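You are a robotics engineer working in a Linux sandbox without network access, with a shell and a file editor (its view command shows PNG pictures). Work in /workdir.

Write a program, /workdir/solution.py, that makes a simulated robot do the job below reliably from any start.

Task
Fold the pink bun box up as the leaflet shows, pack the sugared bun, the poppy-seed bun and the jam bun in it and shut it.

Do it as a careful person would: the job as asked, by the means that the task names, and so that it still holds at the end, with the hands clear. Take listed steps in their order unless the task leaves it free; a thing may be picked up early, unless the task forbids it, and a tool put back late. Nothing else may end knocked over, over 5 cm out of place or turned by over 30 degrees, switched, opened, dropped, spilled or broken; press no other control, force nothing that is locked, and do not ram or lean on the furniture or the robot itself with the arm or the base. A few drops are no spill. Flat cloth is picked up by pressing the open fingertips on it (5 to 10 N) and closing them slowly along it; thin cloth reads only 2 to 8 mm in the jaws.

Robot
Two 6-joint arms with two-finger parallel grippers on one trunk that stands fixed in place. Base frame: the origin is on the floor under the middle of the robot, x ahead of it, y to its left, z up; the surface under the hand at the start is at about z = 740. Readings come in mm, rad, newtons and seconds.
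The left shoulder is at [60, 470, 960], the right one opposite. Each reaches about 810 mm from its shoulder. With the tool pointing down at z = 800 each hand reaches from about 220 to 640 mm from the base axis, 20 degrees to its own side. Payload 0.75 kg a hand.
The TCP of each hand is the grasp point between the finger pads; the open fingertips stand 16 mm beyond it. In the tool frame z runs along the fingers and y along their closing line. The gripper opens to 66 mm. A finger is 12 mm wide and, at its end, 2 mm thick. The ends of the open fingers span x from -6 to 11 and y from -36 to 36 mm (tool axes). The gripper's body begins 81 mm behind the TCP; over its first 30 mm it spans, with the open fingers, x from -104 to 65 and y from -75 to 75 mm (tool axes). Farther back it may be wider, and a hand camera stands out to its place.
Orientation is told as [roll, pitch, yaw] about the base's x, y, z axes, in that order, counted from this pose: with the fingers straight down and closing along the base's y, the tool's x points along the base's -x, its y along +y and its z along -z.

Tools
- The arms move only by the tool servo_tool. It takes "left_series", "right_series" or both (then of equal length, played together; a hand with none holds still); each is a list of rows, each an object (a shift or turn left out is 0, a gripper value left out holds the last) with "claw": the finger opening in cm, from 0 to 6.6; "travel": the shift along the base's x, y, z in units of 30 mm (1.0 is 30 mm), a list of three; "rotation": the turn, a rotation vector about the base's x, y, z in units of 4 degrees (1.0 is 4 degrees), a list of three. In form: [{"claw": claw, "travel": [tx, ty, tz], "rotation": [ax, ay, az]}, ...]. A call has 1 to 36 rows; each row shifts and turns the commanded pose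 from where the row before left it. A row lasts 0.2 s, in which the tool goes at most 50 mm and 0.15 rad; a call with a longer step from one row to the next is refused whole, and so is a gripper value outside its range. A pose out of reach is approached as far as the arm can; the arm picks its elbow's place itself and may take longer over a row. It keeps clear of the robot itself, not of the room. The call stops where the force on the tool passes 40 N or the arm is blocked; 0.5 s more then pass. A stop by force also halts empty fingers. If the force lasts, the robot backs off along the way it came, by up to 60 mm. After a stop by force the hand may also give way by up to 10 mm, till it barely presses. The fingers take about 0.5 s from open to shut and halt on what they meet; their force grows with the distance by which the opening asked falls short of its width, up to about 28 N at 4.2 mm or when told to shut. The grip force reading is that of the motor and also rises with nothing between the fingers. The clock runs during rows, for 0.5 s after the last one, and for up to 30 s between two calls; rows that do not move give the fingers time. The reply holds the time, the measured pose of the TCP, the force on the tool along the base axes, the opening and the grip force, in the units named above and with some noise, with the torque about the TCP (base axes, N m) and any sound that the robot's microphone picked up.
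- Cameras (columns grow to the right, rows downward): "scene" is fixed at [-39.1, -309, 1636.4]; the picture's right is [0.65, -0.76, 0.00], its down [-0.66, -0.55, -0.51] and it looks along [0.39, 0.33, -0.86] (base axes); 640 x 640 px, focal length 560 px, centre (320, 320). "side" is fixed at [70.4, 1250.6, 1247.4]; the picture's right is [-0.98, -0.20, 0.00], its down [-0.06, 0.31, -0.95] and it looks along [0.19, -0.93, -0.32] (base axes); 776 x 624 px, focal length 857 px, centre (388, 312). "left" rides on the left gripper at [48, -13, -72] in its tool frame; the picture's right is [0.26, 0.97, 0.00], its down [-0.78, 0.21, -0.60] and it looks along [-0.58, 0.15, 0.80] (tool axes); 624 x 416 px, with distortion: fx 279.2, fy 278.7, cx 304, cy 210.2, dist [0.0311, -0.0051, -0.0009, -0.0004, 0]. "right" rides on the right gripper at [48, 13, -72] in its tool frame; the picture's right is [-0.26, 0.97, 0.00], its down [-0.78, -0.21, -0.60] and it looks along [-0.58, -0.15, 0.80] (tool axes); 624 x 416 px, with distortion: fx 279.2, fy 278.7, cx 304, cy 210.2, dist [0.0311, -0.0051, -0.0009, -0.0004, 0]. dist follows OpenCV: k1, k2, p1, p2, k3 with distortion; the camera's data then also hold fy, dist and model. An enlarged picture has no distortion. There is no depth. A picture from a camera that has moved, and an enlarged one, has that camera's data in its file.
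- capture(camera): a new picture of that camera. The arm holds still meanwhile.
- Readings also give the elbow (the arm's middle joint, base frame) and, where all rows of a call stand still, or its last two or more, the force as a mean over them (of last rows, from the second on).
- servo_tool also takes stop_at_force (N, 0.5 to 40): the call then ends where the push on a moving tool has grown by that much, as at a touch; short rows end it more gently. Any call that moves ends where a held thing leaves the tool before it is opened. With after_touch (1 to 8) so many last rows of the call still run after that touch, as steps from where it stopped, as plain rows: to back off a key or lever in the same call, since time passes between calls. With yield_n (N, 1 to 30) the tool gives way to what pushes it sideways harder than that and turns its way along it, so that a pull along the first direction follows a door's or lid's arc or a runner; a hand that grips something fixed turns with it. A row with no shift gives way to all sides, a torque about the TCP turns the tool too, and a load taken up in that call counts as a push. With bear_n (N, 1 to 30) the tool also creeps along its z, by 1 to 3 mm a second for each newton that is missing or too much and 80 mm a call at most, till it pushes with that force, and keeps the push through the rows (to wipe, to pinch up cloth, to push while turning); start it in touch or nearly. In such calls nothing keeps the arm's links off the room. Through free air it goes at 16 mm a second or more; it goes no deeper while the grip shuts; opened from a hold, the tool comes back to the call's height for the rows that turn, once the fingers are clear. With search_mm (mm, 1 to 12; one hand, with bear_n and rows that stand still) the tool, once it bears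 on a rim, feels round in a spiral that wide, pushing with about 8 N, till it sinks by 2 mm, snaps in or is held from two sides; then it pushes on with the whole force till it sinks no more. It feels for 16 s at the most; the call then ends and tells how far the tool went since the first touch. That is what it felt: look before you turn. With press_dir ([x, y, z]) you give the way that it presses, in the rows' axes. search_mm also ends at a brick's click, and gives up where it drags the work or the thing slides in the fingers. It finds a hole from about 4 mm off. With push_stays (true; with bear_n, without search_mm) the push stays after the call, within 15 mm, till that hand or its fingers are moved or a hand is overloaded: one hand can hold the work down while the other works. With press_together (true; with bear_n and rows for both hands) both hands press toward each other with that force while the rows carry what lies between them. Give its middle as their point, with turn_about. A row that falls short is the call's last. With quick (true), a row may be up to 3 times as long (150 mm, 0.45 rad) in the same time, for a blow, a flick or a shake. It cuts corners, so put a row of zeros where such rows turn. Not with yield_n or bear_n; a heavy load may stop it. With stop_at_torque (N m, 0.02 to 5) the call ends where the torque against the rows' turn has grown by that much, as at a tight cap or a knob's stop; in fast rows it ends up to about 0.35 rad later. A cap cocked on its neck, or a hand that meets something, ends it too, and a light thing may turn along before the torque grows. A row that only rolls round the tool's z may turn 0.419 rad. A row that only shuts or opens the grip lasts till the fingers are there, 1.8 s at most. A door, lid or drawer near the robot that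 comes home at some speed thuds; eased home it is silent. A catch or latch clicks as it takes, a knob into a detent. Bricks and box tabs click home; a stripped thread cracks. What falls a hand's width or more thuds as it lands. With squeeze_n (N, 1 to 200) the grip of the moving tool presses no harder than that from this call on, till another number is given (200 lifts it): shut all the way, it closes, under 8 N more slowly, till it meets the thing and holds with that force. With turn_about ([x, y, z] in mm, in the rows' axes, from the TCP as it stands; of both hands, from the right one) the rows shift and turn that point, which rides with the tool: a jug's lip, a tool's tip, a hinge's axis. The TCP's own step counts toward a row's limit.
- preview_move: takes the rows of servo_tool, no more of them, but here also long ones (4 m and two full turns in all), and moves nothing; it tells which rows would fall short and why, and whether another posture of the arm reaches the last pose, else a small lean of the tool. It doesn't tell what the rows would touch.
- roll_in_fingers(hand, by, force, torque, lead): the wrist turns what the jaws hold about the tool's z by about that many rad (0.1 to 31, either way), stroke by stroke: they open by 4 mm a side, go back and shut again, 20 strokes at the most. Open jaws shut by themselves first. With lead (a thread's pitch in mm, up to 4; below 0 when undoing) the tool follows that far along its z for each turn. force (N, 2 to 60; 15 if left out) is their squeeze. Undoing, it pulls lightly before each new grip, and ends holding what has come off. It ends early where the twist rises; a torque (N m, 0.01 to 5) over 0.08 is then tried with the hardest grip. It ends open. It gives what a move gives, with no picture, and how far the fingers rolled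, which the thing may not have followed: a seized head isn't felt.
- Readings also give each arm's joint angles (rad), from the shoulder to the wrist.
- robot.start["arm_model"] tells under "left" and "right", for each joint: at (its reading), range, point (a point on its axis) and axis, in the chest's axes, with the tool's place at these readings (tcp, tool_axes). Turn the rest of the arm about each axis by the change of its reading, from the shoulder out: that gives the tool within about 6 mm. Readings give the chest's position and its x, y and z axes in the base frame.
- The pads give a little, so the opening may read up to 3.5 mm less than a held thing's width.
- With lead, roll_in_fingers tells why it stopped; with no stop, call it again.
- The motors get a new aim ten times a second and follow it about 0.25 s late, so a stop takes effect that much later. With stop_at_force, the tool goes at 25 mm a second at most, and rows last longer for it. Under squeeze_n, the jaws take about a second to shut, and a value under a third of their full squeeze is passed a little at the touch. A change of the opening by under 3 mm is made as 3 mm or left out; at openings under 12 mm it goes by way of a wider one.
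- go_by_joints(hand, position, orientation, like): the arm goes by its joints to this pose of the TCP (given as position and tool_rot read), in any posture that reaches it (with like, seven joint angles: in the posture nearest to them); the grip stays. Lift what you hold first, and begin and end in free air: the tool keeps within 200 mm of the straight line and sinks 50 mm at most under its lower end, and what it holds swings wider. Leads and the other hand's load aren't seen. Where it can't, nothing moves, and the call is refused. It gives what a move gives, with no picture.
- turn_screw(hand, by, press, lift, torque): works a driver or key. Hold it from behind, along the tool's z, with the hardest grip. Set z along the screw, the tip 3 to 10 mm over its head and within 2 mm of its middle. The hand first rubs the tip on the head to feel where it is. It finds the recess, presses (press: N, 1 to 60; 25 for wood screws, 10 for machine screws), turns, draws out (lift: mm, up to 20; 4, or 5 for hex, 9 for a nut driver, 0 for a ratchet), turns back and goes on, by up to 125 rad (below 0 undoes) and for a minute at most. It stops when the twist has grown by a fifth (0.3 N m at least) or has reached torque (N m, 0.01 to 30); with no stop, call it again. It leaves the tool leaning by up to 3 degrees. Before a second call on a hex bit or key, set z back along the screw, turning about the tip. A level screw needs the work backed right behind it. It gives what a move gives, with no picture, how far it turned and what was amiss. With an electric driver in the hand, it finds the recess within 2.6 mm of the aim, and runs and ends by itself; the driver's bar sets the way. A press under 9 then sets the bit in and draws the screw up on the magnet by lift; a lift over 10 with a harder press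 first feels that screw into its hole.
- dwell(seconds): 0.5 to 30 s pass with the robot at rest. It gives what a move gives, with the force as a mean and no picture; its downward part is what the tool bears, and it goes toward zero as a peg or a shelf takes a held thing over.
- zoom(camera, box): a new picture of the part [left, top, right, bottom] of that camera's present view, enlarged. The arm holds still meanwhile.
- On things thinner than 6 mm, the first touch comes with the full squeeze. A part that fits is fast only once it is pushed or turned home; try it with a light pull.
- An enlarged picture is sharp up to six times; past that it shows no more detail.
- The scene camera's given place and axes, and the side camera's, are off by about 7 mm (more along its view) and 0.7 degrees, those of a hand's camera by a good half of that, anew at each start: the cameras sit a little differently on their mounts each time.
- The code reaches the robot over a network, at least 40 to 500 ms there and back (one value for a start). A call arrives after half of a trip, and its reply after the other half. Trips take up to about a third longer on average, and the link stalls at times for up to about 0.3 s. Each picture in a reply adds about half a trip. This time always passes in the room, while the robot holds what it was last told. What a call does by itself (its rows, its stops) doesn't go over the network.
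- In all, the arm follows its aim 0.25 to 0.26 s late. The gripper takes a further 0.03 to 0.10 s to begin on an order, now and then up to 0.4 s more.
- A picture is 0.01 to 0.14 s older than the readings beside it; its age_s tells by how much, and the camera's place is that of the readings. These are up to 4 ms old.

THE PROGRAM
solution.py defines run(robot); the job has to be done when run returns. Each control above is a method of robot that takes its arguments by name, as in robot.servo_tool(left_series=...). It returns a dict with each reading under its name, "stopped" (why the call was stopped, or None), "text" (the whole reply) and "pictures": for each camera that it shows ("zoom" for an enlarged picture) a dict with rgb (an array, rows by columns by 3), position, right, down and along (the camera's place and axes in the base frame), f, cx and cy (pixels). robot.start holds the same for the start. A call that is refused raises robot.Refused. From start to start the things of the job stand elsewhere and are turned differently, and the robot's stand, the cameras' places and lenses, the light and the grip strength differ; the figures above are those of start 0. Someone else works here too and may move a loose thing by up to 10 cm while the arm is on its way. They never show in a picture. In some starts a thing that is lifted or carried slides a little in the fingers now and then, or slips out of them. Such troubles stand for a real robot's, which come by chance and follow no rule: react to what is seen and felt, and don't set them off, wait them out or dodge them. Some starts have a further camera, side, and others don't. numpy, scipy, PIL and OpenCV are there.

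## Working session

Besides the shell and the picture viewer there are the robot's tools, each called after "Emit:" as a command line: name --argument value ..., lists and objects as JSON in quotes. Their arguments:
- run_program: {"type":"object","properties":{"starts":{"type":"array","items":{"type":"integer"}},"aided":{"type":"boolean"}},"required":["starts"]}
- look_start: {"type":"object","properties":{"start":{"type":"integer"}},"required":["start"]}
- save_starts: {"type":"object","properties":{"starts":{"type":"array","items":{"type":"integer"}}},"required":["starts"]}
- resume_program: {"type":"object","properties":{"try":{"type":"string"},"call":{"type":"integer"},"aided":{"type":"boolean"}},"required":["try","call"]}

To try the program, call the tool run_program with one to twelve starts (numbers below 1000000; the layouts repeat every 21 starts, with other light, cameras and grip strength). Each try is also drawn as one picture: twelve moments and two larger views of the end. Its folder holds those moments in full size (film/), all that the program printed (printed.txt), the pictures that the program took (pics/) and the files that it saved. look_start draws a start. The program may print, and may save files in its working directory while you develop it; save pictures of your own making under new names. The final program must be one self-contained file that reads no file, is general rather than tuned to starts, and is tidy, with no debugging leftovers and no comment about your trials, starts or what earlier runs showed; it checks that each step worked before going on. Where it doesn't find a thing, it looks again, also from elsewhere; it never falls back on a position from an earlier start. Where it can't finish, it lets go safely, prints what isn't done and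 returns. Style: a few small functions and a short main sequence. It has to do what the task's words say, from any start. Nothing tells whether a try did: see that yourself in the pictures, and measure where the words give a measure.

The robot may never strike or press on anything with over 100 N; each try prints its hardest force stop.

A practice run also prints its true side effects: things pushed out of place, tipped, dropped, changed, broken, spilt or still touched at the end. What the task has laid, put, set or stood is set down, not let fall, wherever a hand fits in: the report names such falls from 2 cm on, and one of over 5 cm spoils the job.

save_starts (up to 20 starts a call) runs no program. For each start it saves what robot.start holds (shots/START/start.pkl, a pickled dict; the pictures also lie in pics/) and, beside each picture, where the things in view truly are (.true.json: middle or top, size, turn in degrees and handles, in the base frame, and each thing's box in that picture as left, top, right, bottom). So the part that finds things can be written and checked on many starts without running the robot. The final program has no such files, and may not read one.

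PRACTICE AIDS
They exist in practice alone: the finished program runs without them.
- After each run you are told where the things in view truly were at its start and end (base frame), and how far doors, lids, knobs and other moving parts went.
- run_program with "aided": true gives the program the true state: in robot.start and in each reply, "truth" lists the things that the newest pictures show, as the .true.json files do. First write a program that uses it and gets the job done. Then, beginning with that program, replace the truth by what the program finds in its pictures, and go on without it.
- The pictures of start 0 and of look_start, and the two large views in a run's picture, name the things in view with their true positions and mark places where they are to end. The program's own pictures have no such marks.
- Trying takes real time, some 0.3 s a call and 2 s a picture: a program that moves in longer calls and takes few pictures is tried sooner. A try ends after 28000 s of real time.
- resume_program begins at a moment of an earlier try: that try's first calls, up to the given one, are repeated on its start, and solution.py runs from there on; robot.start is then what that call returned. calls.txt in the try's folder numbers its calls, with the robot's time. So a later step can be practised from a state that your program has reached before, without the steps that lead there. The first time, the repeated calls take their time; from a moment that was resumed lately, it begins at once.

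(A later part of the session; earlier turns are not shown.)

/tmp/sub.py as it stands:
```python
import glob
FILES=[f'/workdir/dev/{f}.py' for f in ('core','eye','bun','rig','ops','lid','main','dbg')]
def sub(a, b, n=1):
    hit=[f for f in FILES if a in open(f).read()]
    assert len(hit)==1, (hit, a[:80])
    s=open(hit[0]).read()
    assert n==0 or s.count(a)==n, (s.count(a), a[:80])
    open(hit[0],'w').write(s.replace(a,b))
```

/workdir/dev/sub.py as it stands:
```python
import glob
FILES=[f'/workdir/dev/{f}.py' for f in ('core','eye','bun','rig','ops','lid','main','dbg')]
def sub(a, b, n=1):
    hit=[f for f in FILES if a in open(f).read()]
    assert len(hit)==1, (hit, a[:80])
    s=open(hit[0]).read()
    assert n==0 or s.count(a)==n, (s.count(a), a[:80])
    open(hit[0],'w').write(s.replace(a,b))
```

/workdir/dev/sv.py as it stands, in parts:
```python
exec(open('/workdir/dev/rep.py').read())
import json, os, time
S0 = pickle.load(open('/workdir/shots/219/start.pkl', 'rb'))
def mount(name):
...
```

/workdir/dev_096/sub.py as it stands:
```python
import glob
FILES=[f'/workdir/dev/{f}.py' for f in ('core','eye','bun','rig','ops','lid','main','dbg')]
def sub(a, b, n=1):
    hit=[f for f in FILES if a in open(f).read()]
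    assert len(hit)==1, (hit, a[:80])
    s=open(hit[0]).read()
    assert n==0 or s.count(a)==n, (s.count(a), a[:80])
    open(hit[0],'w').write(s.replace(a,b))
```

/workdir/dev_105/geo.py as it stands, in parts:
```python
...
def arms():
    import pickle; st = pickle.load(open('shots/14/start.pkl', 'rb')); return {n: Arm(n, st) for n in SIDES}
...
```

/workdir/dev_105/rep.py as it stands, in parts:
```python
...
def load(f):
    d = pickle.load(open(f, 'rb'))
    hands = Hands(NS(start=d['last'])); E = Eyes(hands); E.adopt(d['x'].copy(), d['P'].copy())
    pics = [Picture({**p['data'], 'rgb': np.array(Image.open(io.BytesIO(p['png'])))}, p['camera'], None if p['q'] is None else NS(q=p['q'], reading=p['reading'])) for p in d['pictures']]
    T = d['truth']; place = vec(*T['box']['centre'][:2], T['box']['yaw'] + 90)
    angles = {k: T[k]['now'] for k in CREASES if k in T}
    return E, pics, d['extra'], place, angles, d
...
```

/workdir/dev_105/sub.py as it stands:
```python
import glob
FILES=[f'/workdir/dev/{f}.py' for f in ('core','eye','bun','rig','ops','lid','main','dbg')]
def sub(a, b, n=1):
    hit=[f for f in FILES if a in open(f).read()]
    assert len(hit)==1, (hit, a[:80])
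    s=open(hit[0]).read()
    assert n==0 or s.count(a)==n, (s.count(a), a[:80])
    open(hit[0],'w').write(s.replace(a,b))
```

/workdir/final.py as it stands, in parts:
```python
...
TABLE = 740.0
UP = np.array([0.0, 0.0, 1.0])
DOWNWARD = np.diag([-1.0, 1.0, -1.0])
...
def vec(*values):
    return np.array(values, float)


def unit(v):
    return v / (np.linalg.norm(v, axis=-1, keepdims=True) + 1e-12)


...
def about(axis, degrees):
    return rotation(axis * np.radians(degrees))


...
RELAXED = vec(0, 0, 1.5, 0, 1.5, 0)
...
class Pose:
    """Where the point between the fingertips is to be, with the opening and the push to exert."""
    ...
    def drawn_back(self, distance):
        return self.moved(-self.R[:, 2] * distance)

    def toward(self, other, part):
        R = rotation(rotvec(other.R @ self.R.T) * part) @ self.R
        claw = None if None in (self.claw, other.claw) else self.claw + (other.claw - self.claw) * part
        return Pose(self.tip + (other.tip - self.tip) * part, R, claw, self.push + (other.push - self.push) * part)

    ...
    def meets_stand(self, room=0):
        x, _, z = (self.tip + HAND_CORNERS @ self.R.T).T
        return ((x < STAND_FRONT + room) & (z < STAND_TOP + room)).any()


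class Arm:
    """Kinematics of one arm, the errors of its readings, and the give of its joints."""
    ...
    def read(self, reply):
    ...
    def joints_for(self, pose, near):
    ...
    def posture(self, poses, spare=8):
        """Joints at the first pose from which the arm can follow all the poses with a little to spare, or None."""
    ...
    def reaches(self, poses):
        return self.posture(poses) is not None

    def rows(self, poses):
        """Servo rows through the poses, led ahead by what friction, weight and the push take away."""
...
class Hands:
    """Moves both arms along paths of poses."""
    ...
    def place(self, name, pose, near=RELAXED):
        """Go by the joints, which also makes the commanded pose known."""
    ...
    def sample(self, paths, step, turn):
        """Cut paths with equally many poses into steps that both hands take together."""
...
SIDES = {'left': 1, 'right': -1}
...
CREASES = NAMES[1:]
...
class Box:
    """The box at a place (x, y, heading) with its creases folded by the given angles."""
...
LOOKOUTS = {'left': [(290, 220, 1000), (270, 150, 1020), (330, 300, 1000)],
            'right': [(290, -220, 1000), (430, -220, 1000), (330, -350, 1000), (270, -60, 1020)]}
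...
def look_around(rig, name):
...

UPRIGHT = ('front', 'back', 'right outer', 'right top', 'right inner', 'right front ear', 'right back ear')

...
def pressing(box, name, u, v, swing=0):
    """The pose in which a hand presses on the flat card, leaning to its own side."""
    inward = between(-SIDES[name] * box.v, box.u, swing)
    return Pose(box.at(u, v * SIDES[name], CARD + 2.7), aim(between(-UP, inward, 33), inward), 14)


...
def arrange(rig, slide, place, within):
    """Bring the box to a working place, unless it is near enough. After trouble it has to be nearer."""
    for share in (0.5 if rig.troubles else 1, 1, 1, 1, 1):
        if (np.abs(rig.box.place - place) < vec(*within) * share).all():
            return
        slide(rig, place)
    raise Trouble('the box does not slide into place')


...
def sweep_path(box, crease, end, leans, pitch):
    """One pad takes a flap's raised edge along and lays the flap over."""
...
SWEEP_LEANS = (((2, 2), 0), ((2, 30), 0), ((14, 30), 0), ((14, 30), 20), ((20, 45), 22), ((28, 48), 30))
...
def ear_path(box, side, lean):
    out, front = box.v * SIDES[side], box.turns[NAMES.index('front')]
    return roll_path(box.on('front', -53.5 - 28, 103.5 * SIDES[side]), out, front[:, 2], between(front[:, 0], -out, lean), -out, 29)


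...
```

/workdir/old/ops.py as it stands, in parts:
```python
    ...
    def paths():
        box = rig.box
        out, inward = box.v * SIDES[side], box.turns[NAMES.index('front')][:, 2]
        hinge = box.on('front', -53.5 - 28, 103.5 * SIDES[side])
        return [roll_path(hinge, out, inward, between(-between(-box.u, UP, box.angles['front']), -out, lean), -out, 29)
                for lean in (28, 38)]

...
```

```bash
cd /workdir; cat tr.sh; ./tr.sh 109_start239 206 222 | cut -c1-210; ./tr.sh 109_start227 940 975 | grep -i "lead_tuck\|rise" | tail -5 | cut -c1-200; grep -l "right.* -17 871" runs/109_*/margins.txt; cat > /tmp/a.py <<'E'
exec(open('/workdir/dev/rep.py').read())
S0 = pickle.load(open('/workdir/shots/219/start.pkl', 'rb'))
def trial(place, name='right', why=False):
    arm = Arm(name, S0); goal = Pose(vec(*LOOKOUTS[name][0]), DOWNWARD, 66); res = []
    for x, y, height, swing, lean in ((-90, 0, 170, -25, 10), (-40, 90, 110, -60, 0), (-60, -60, 90, 3, 25), (-100, 20, 60, -25, 0), (60, 40, 130, -35, -15)):
        spot = vec(max(place[0], 340) + x, place[1] + y * arm.side, TABLE + height)
        out = unit((spot - arm.shoulder) * [1, 1, 0])
        views = [Pose(spot - out * back, about(np.cross(out, UP), lean + min(back / 4, 20)) @ about(UP, swing * arm.side) @ DOWNWARD, 66) for back in range(0, 400, 20)]
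        ok = [arm.reaches([goal, goal.toward(v, 0.5), v]) for v in views]
        if why: print(''.join('01'[o] for o in ok), ''.join('01'[arm.reaches([v])] for v in views), ''.join('01'[int(v.meets_stand())] for v in views))
        res.append(sum(ok))
        if any(ok): goal = views[ok.index(True)]
    return res
print(trial((432, 194), why=True))
for y in range(20, 340, 40): print(y, *[''.join('%x' % min(15, k) for k in trial((x, y))) for x in range(340, 480, 20)])
print('left')
for y in range(-60, 340, 80): print(y, *[''.join('%x' % min(15, k) for k in trial((x, y), 'left')) for x in range(340, 480, 40)])
E
python3 /tmp/a.py
```

```text
#!/bin/bash
# tr.sh runfolder fromcall tocall
sed -E 's/ +/ /g; s/\.([] ])/\1/g; s/\[ /[/g; s/-0([] ])/0\1/g' runs/$1/trace.txt | awk -v a=$2 -v b=$3 '{if($1+0>0)c=$1+0} c>=a&&c<=b' | grep -v "${X:-<travel\|<park\|station}" | sed -E "s/ (${D:-zz})\??=-?[0-9]+//g" | cut -c1-${W:-220}
 207 look<locate<approach<pinch_up left True 133 / 134 s2 err[5 -4 0] 
 208 settle<pinch_up<lift_edges l tip[80 -124 10] off[1 -1 3] F[-6 8 1] w65.6 | [353 188 741] 2 t0 rbe=8 ri=16
 209 settle<pinch_up<lift_edges l tip[79 -122 4] off[0 1 -3] F[3 -4 0] w65.6 | [353 188 741] 2 t0 rbe=8 ri=16
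 210 settle<pinch_up<lift_edges l tip[79 -122 6] off[0 1 -1] F[-3 3 0] w65.6 | [353 188 741] 2 t0 rbe=8 ri=16
 211 settle<pinch_up<lift_edges l tip[80 -124 10] off[1 -1 3] F[0 1 1] w65.6 | [353 188 741] 2 t0 rbe=8 ri=16
 212 settle<pinch_up<lift_edges l tip[81 -123 8] off[2 -1 1] F[1 -1 0] w65.6 | [353 188 741] 2 t0 rbe=8 ri=16
 213 pinch_up<lift_edges l tip[79 -119 3] off[0 -1 2] F[0 -2 21] w65.6 | [352 189 741] 2 t0 rbe=8 ri=16
 214 grip<pinch_up<lift_edges l tip[79 -118 3] off[0 -1 2] F[-2 1 21] w63.2 | [352 189 741] 2 t0 rbe=8 ri=16
 215 pinch_up<lift_edges l tip[79 -118 5] off[0 -1 1] F[3 -5 20] w63.2 | [352 189 741] 2 t0 rbe=13 ri=16
 STOP 216 row 11 (left hand): the force on the tool passed its limit at 40 N (the reading [1 0 3] [0 0 0]
 216 pinch_up<lift_edges l tip[77 -112 20] off[0 0 0] F[1 0 3] w51.6 | [351 200 741] 1 t0 rbe=22 ri=16
 218 pinch_up<lift_edges l tip[77 -112 20] off[0 0 0] F[1 -1 6] w51.2 | [351 200 741] 1 t0 rbe=22 ri=16
 219 grip<pinch_up<lift_edges l tip[76 -115 24] off[0 -3 4] F[0 -1 7] w64.8 | [351 203 741] 1 t0 rbe=22 ri=16
 220 pinch_up<lift_edges l tip[78 -122 56] off[-1 1 2] F[-8 8 0] w66.0 | [351 203 741] 1 t0 rbe=22 ri=16
 221 look<locate<pinch_up<lift_edges left True 157 / 161 s9 err[5 -4 0] 
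 959 lead_tuck_in<shut_lid l tip[-10 -1 143] off[1 -1 0] F[-2 2 -1] w0.0 r tip[-12 -69 87] off[1 1 0] F[2 1 0] w4.7 | [343 66 741] -5 t0 front=89 back=91 lid=67 tuck=105 lw=96 lbe?=90 lfe?=90 lo?=90 l
 960 look<locate<lead_tuck_in<shut_lid left True 70 / 76 s0 err[-1 0 0] 
 961 lead_tuck_in<shut_lid l tip[-26 -1 99] off[3 -1 3] F[1 2 1] w0.0 | [343 66 741] -5 t0 front=89 back=91 lid=68 tuck=104 lw=96 lbe?=90 lfe?=90 lo?=90 lt?=93 li?=87 rw=172 rbe=90 rfe=90 ro=90 rt=91 
 962 grip<lead_tuck_in<shut_lid r tip[-12 -70 88] off[2 0 2] F[1 0 -1] w11.8 | [343 66 741] -5 t0 front=89 back=91 lid=68 tuck=104 lw=96 lbe?=90 lfe?=90 lo?=90 lt?=93 li?=87 rw=171 rbe=90 rfe=90 ro=90
 963 lead_tuck_in<shut_lid r tip[-24 -159 91] off[0 0 -1] F[1 0 -2] w11.5 | [343 66 741] -5 t0 front=89 back=91 lid=68 tuck=104 lw=96 lbe?=90 lfe?=90 lo?=90 lt?=93 li?=87 rw=103 rbe=90 rfe=90 ro=90 rt
runs/109_start239/margins.txt
00011111111111111111 00011111111111111111 00000000000000000000
00011111111111111000 00011111111111111000 00000000000000000111
00011111111111110000 00001111111111111000 00000000000000000111
00000000000000000000 00011111111111000000 00000000000000111111
00000000000000000000 00000000111111111111 00000000000000000000
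[17, 14, 13, 0, 0]
20 f853f f964f fa66f fc78f fd7af fe8bf ff8cf
60 f873f fa85f fb87f fc99f fe9af ffacf ffa00
100 f973f fa95f fca00 fda8f feaaf feacf ffb00
140 f972f fb95f fcb00 fda8f febae ffbbd ffc00
180 f961f fb94e fba6e fdb8d fec9c ffdbc ffd00
220 f961d fa800 f0000 fdb7b fed9b ffdba ffdca
260 f8600 fa73b f0000 fcb00 fec99 f0000 efd00
300 e8400 ea619 ec848 dca68 deb87 deca7 ceca6
left
-60 f873f fb87f fe9af ffa00
20 f743f fa46f fc59f fe7cf
100 f642f f845f fb48f fd4af
180 f532d f734f f937f fb49f
260 a432c b734e d935f eb37f
```

```bash
cd /workdir; X=zzz W=110 ./tr.sh 109_start239 870 876; cat > /tmp/a.py <<'E'
exec(open('/workdir/dev/rep.py').read())
S0 = pickle.load(open('/workdir/shots/219/start.pkl', 'rb'))
def trial(place, name, vs, ps):
    arm = Arm(name, S0); goal = Pose(vec(*LOOKOUTS[name][0]), DOWNWARD, 66); res = []
    for x, y, height, swing, lean in ((-90, 0, 170, -25, 10), (-40, 90, 110, -60, 0), (-60, -60, 90, 3, 25), (-100, 20, 60, -25, 0), (60, 40, 130, -35, -15)):
        spot = vec(max(place[0], 340) + x, place[1] + y * arm.side, TABLE + height)
        out = unit((spot - arm.shoulder) * [1, 1, 0])
        views = [Pose(spot - out * back, about(np.cross(out, UP), lean + min(back / 4, 20)) @ about(UP, swing * arm.side) @ DOWNWARD, 66) for back in range(0, 400, 20)]
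        k = next((k for k, v in enumerate(views) if arm.posture([v], vs) is not None and arm.posture([goal, goal.toward(v, 0.5), v], ps) is not None), None)
        res.append(k)
        if k is not None: goal = views[k]
    return res
import collections
for vs, ps in ((8, 8), (12, 4), (16, 8), (20, 8), (25, 8)):
    for name in SIDES:
        R = [trial((x, y), name, vs, ps) for y in range(20, 330, 22) for x in range(340, 470, 16)]
        print(vs, ps, name, sorted(collections.Counter(sum(k is not None for k in r) for r in R).items()), np.mean([k for r in R for k in r if k is not None]).round(2))
E
python3 /tmp/a.py
```

```text
 870 lead_tuck_in<shut_lid l tip[-27 0 98] off[2 0 2] F[0 1 1] w0.0 | [341 67 741] -9 t0 front=89 back=91 lid=
 871 grip<lead_tuck_in<shut_lid r tip[-14 -70 88] off[0 0 2] F[0 -1 0] w12.0 | [340 67 741] -9 t0 front=89 bac
 872 lead_tuck_in<shut_lid r tip[-23 -158 94] off[-2 1 2] F[1 2 -3] w11.6 | [340 67 741] -9 t0 front=89 back=9
 873 press_lid<shut_lid l tip[-29 0 91] off[2 0 2] F[1 -1 -1] w0.0 | [340 67 741] -9 t0 front=89 back=91 lid=7
 874 press_lid<shut_lid l tip[-33 1 80] off[1 1 0] F[-1 2 0] w0.0 | [339 68 741] -9 t0 front=89 back=91 lid=80
 875 press_lid<shut_lid l tip[-34 2 71] off[1 2 0] F[2 -1 0] w0.0 | [339 68 741] -9 t0 front=89 back=91 lid=86
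 876 press_lid<shut_lid l tip[-35 3 63] off[0 3 -1] F[-2 3 0] w0.0 | [339 69 741] -9 t0 front=89 back=91 lid=9
8 8 left [(5, 135)] 0.08
8 8 right [(4, 7), (5, 128)] 3.76
12 4 left [(5, 135)] 0.09
12 4 right [(4, 8), (5, 127)] 3.87
16 8 left [(5, 135)] 0.1
16 8 right [(4, 9), (5, 126)] 3.98
20 8 left [(5, 135)] 0.11
20 8 right [(4, 9), (5, 126)] 4.11
25 8 left [(5, 135)] 0.12
25 8 right [(4, 10), (5, 125)] 4.27
```

```bash
cd /workdir; cat > /tmp/a.py <<'E'
exec(open('/workdir/dev/rep.py').read())
S0 = pickle.load(open('/workdir/shots/219/start.pkl', 'rb'))
A = {n: Arm(n, S0) for n in SIDES}
def margin(name, paths, need=8, back=70):
    best = -9
    for path in paths:
        if any(p.meets_stand() for p in path): continue
        while best < 30 and A[name].posture([path[0].drawn_back(back), *path], need + best + 3) is not None: best += 3
    return best
flat = {c: 0 for c in CREASES}
def B(p, **k): return Box(p, {**flat, **{a.replace('_', ' '): b for a, b in k.items()}})
tests = {
 'sweep rbe': lambda p: margin('right', [sweep_path(B(p, right_back_ear=18), 'right back ear', 163, *o) for o in SWEEP_LEANS[2:]]),
 'hold r': lambda p: margin('right', [[pressing(B(p), 'right', 26, *s)] for s in ((76, 0), (86, 0), (92, 8), (94, 18))]),
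 'ear r': lambda p: margin('right', [ear_path(B(p, front=89), 'right', l) for l in (28, 38)]),
}
for k, f in tests.items():
    print(k)
    for y in (196, 210, 217, 224, 231): print('  ', y, *[' '.join('%3d' % f((x, y, h)) for x in (343, 360, 369, 377)) + ' |' for h in (-6, 0, 6)])
E
python3 /tmp/a.py;  grep -h "^OK 0" runs/109_*/log.txt | sed 's/.*\] *\(\[[^[]*\[[^[]*\)$/\1/' | tr '\n' ';'; grep -h "^OK 3" runs/109_*/log.txt runs/10[23]_*/log.txt | awk '{printf "%s %s %s; ", $5,$6,$8}'
```

```text
sweep rbe
   196  30  27  24  21 |  30  21  18  12 |  21  12   9   3 |
   210  24  15  12   9 |  18   9   6   3 |   9   0  -3  -6 |
   217  18   9   6   3 |  12   3   0  -3 |   3  -3  -9  -9 |
   224  12   3   0  -3 |   6   0  -6  -9 |  -3  -9  -9  -9 |
   231   6   0  -6  -9 |   0  -6  -9  -9 |  -9  -9  -9  -9 |
hold r
   196  30  30  30  30 |  30  30  24  21 |  27  18  12   9 |
   210  30  27  21  18 |  27  18  12   9 |  15   6   3  -3 |
   217  27  21  15  12 |  21  12   9   3 |   9   0  -3  -9 |
   224  21  15  12   6 |  15   6   3  -3 |   3  -3  -9  -9 |
   231  15   9   6   0 |   9   0  -3  -9 |   0  -9  -9  -9 |
ear r
   196  30  30  30  30 |  30  30  30  30 |  30  30  30  30 |
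   210  30  30  30  30 |  30  30  30  30 |  30  30  30  30 |
   217  30  30  30  30 |  30  30  30  30 |  30  30  30  27 |
   224  30  30  30  30 |  30  30  30  27 |  30  27  24  21 |
   231  30  30  27  24 |  30  27  24  21 |  30  21  18  15 |
[353. 210.   0.] [338.  66.   0.];[355. 178.   0.] [345.  50.   0.];[353. 176.   0.] [341.  58.   0.];[353. 210.   0.] [338.  66.   0.];[353. 176.   0.] [345.  50.   0.];[353. 176.   0.] [341.  58.   0.];[353. 176.   0.] [345.  50.   0.];[353. 176.   0.] [338.  66.   0.];[353. 176.   0.] [338.  66.   0.];[353. 176.   0.] [345.  50.   0.];[353. 210.   0.] [338.  66.   0.];[353. 176.   0.] [345.  50.   0.];[366. 218. 0; [366. 191. -3; [365. 193. -1; [365. 216. 0; [363. 192. 0; [362. 188. -2; [366. 198. -1; [363. 200. 0; [365. 201. 0; [369. 188. -5; [364. 231. -1; [363. 199. 0; [368. 190. 0; [364. 195. 0; [362. 212. 0; [372. 192. -4; [367. 194. -3; [369. 192. -3; [355. 186. -3; [374. 189. 1; [364. 194. -1; [363. 206. -1; [357. 193. -1; [355. 198. -2; [365. 202. 0; [367. 189. -3; [364. 196. -1; [361. 196. 0; [358. 202. 0; [364. 200. 0; [367. 187. -4; [359. 211. -1; [363. 197. -1; [370. 201. 0; [364. 215. 0; [366. 195. 0; 
```

```bash
cd /workdir; python3 - <<'E'
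exec(open('/workdir/dev/sub.py').read())
sub('''        views = [Pose(spot - out * back, about(np.cross(out, UP), lean + min(back / 4, 20)) @ about(UP, swing * arm.side) @ DOWNWARD, 66)
                 for back in range(0, 400, 20)]
        view = next((view for view in views if arm.reaches([arm.goal, arm.goal.toward(view, 0.5), view])), None)
''', '''        swung = about(UP, swing * arm.side) @ DOWNWARD
        views = [Pose(spot - out * back, about(np.cross(out, UP), lean + min(back / 4, 20)) @ swung, 66)
                 for back in range(0, 400, 20)]
        view = next((view for view in views if arm.reaches([view]) and arm.reaches([arm.goal, view])), None)
''')
sub("(0.5 if rig.troubles else 1,", "(0.5 ** len(rig.troubles),")
E
cat > /tmp/a.py <<'E'
exec(open('/workdir/dev/rep.py').read())
S0 = pickle.load(open('/workdir/shots/219/start.pkl', 'rb'))
import collections
def trial(place, name):
    arm = Arm(name, S0); n = [0]; arm.goal = Pose(vec(*LOOKOUTS[name][0]), DOWNWARD, 66); arm.q = arm.joints_for(arm.goal, RELAXED)
    H = Hands(NS(start=S0)); H.arms[name] = arm
    def move(paths, step, turn):
        arm.rows(H.sample({name: [paths[name]]}, step, turn)[name]); arm.q = arm.goal_q
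    def look(name): n[0] += 1; return True
    rig = NS(arms={name: arm}, station=lambda *a: None, box=NS(place=place), move=move, look=look)
    try: look_around(rig, name)
    except Trouble as e: return str(e)
    return n[0]
for name in SIDES:
    R = {(x, y): trial((x, y), name) for y in range(0, 330, 13) for x in range(340, 470, 14)}
    print(name, collections.Counter(R.values()), [k for k, v in R.items() if isinstance(v, str)][:20])
E
./mk.sh 'MAX_TROUBLES = 10'; python3 /tmp/a.py
```

```text
left Counter({5: 260}) []
right Counter({5: 248, 4: 12}) []
```

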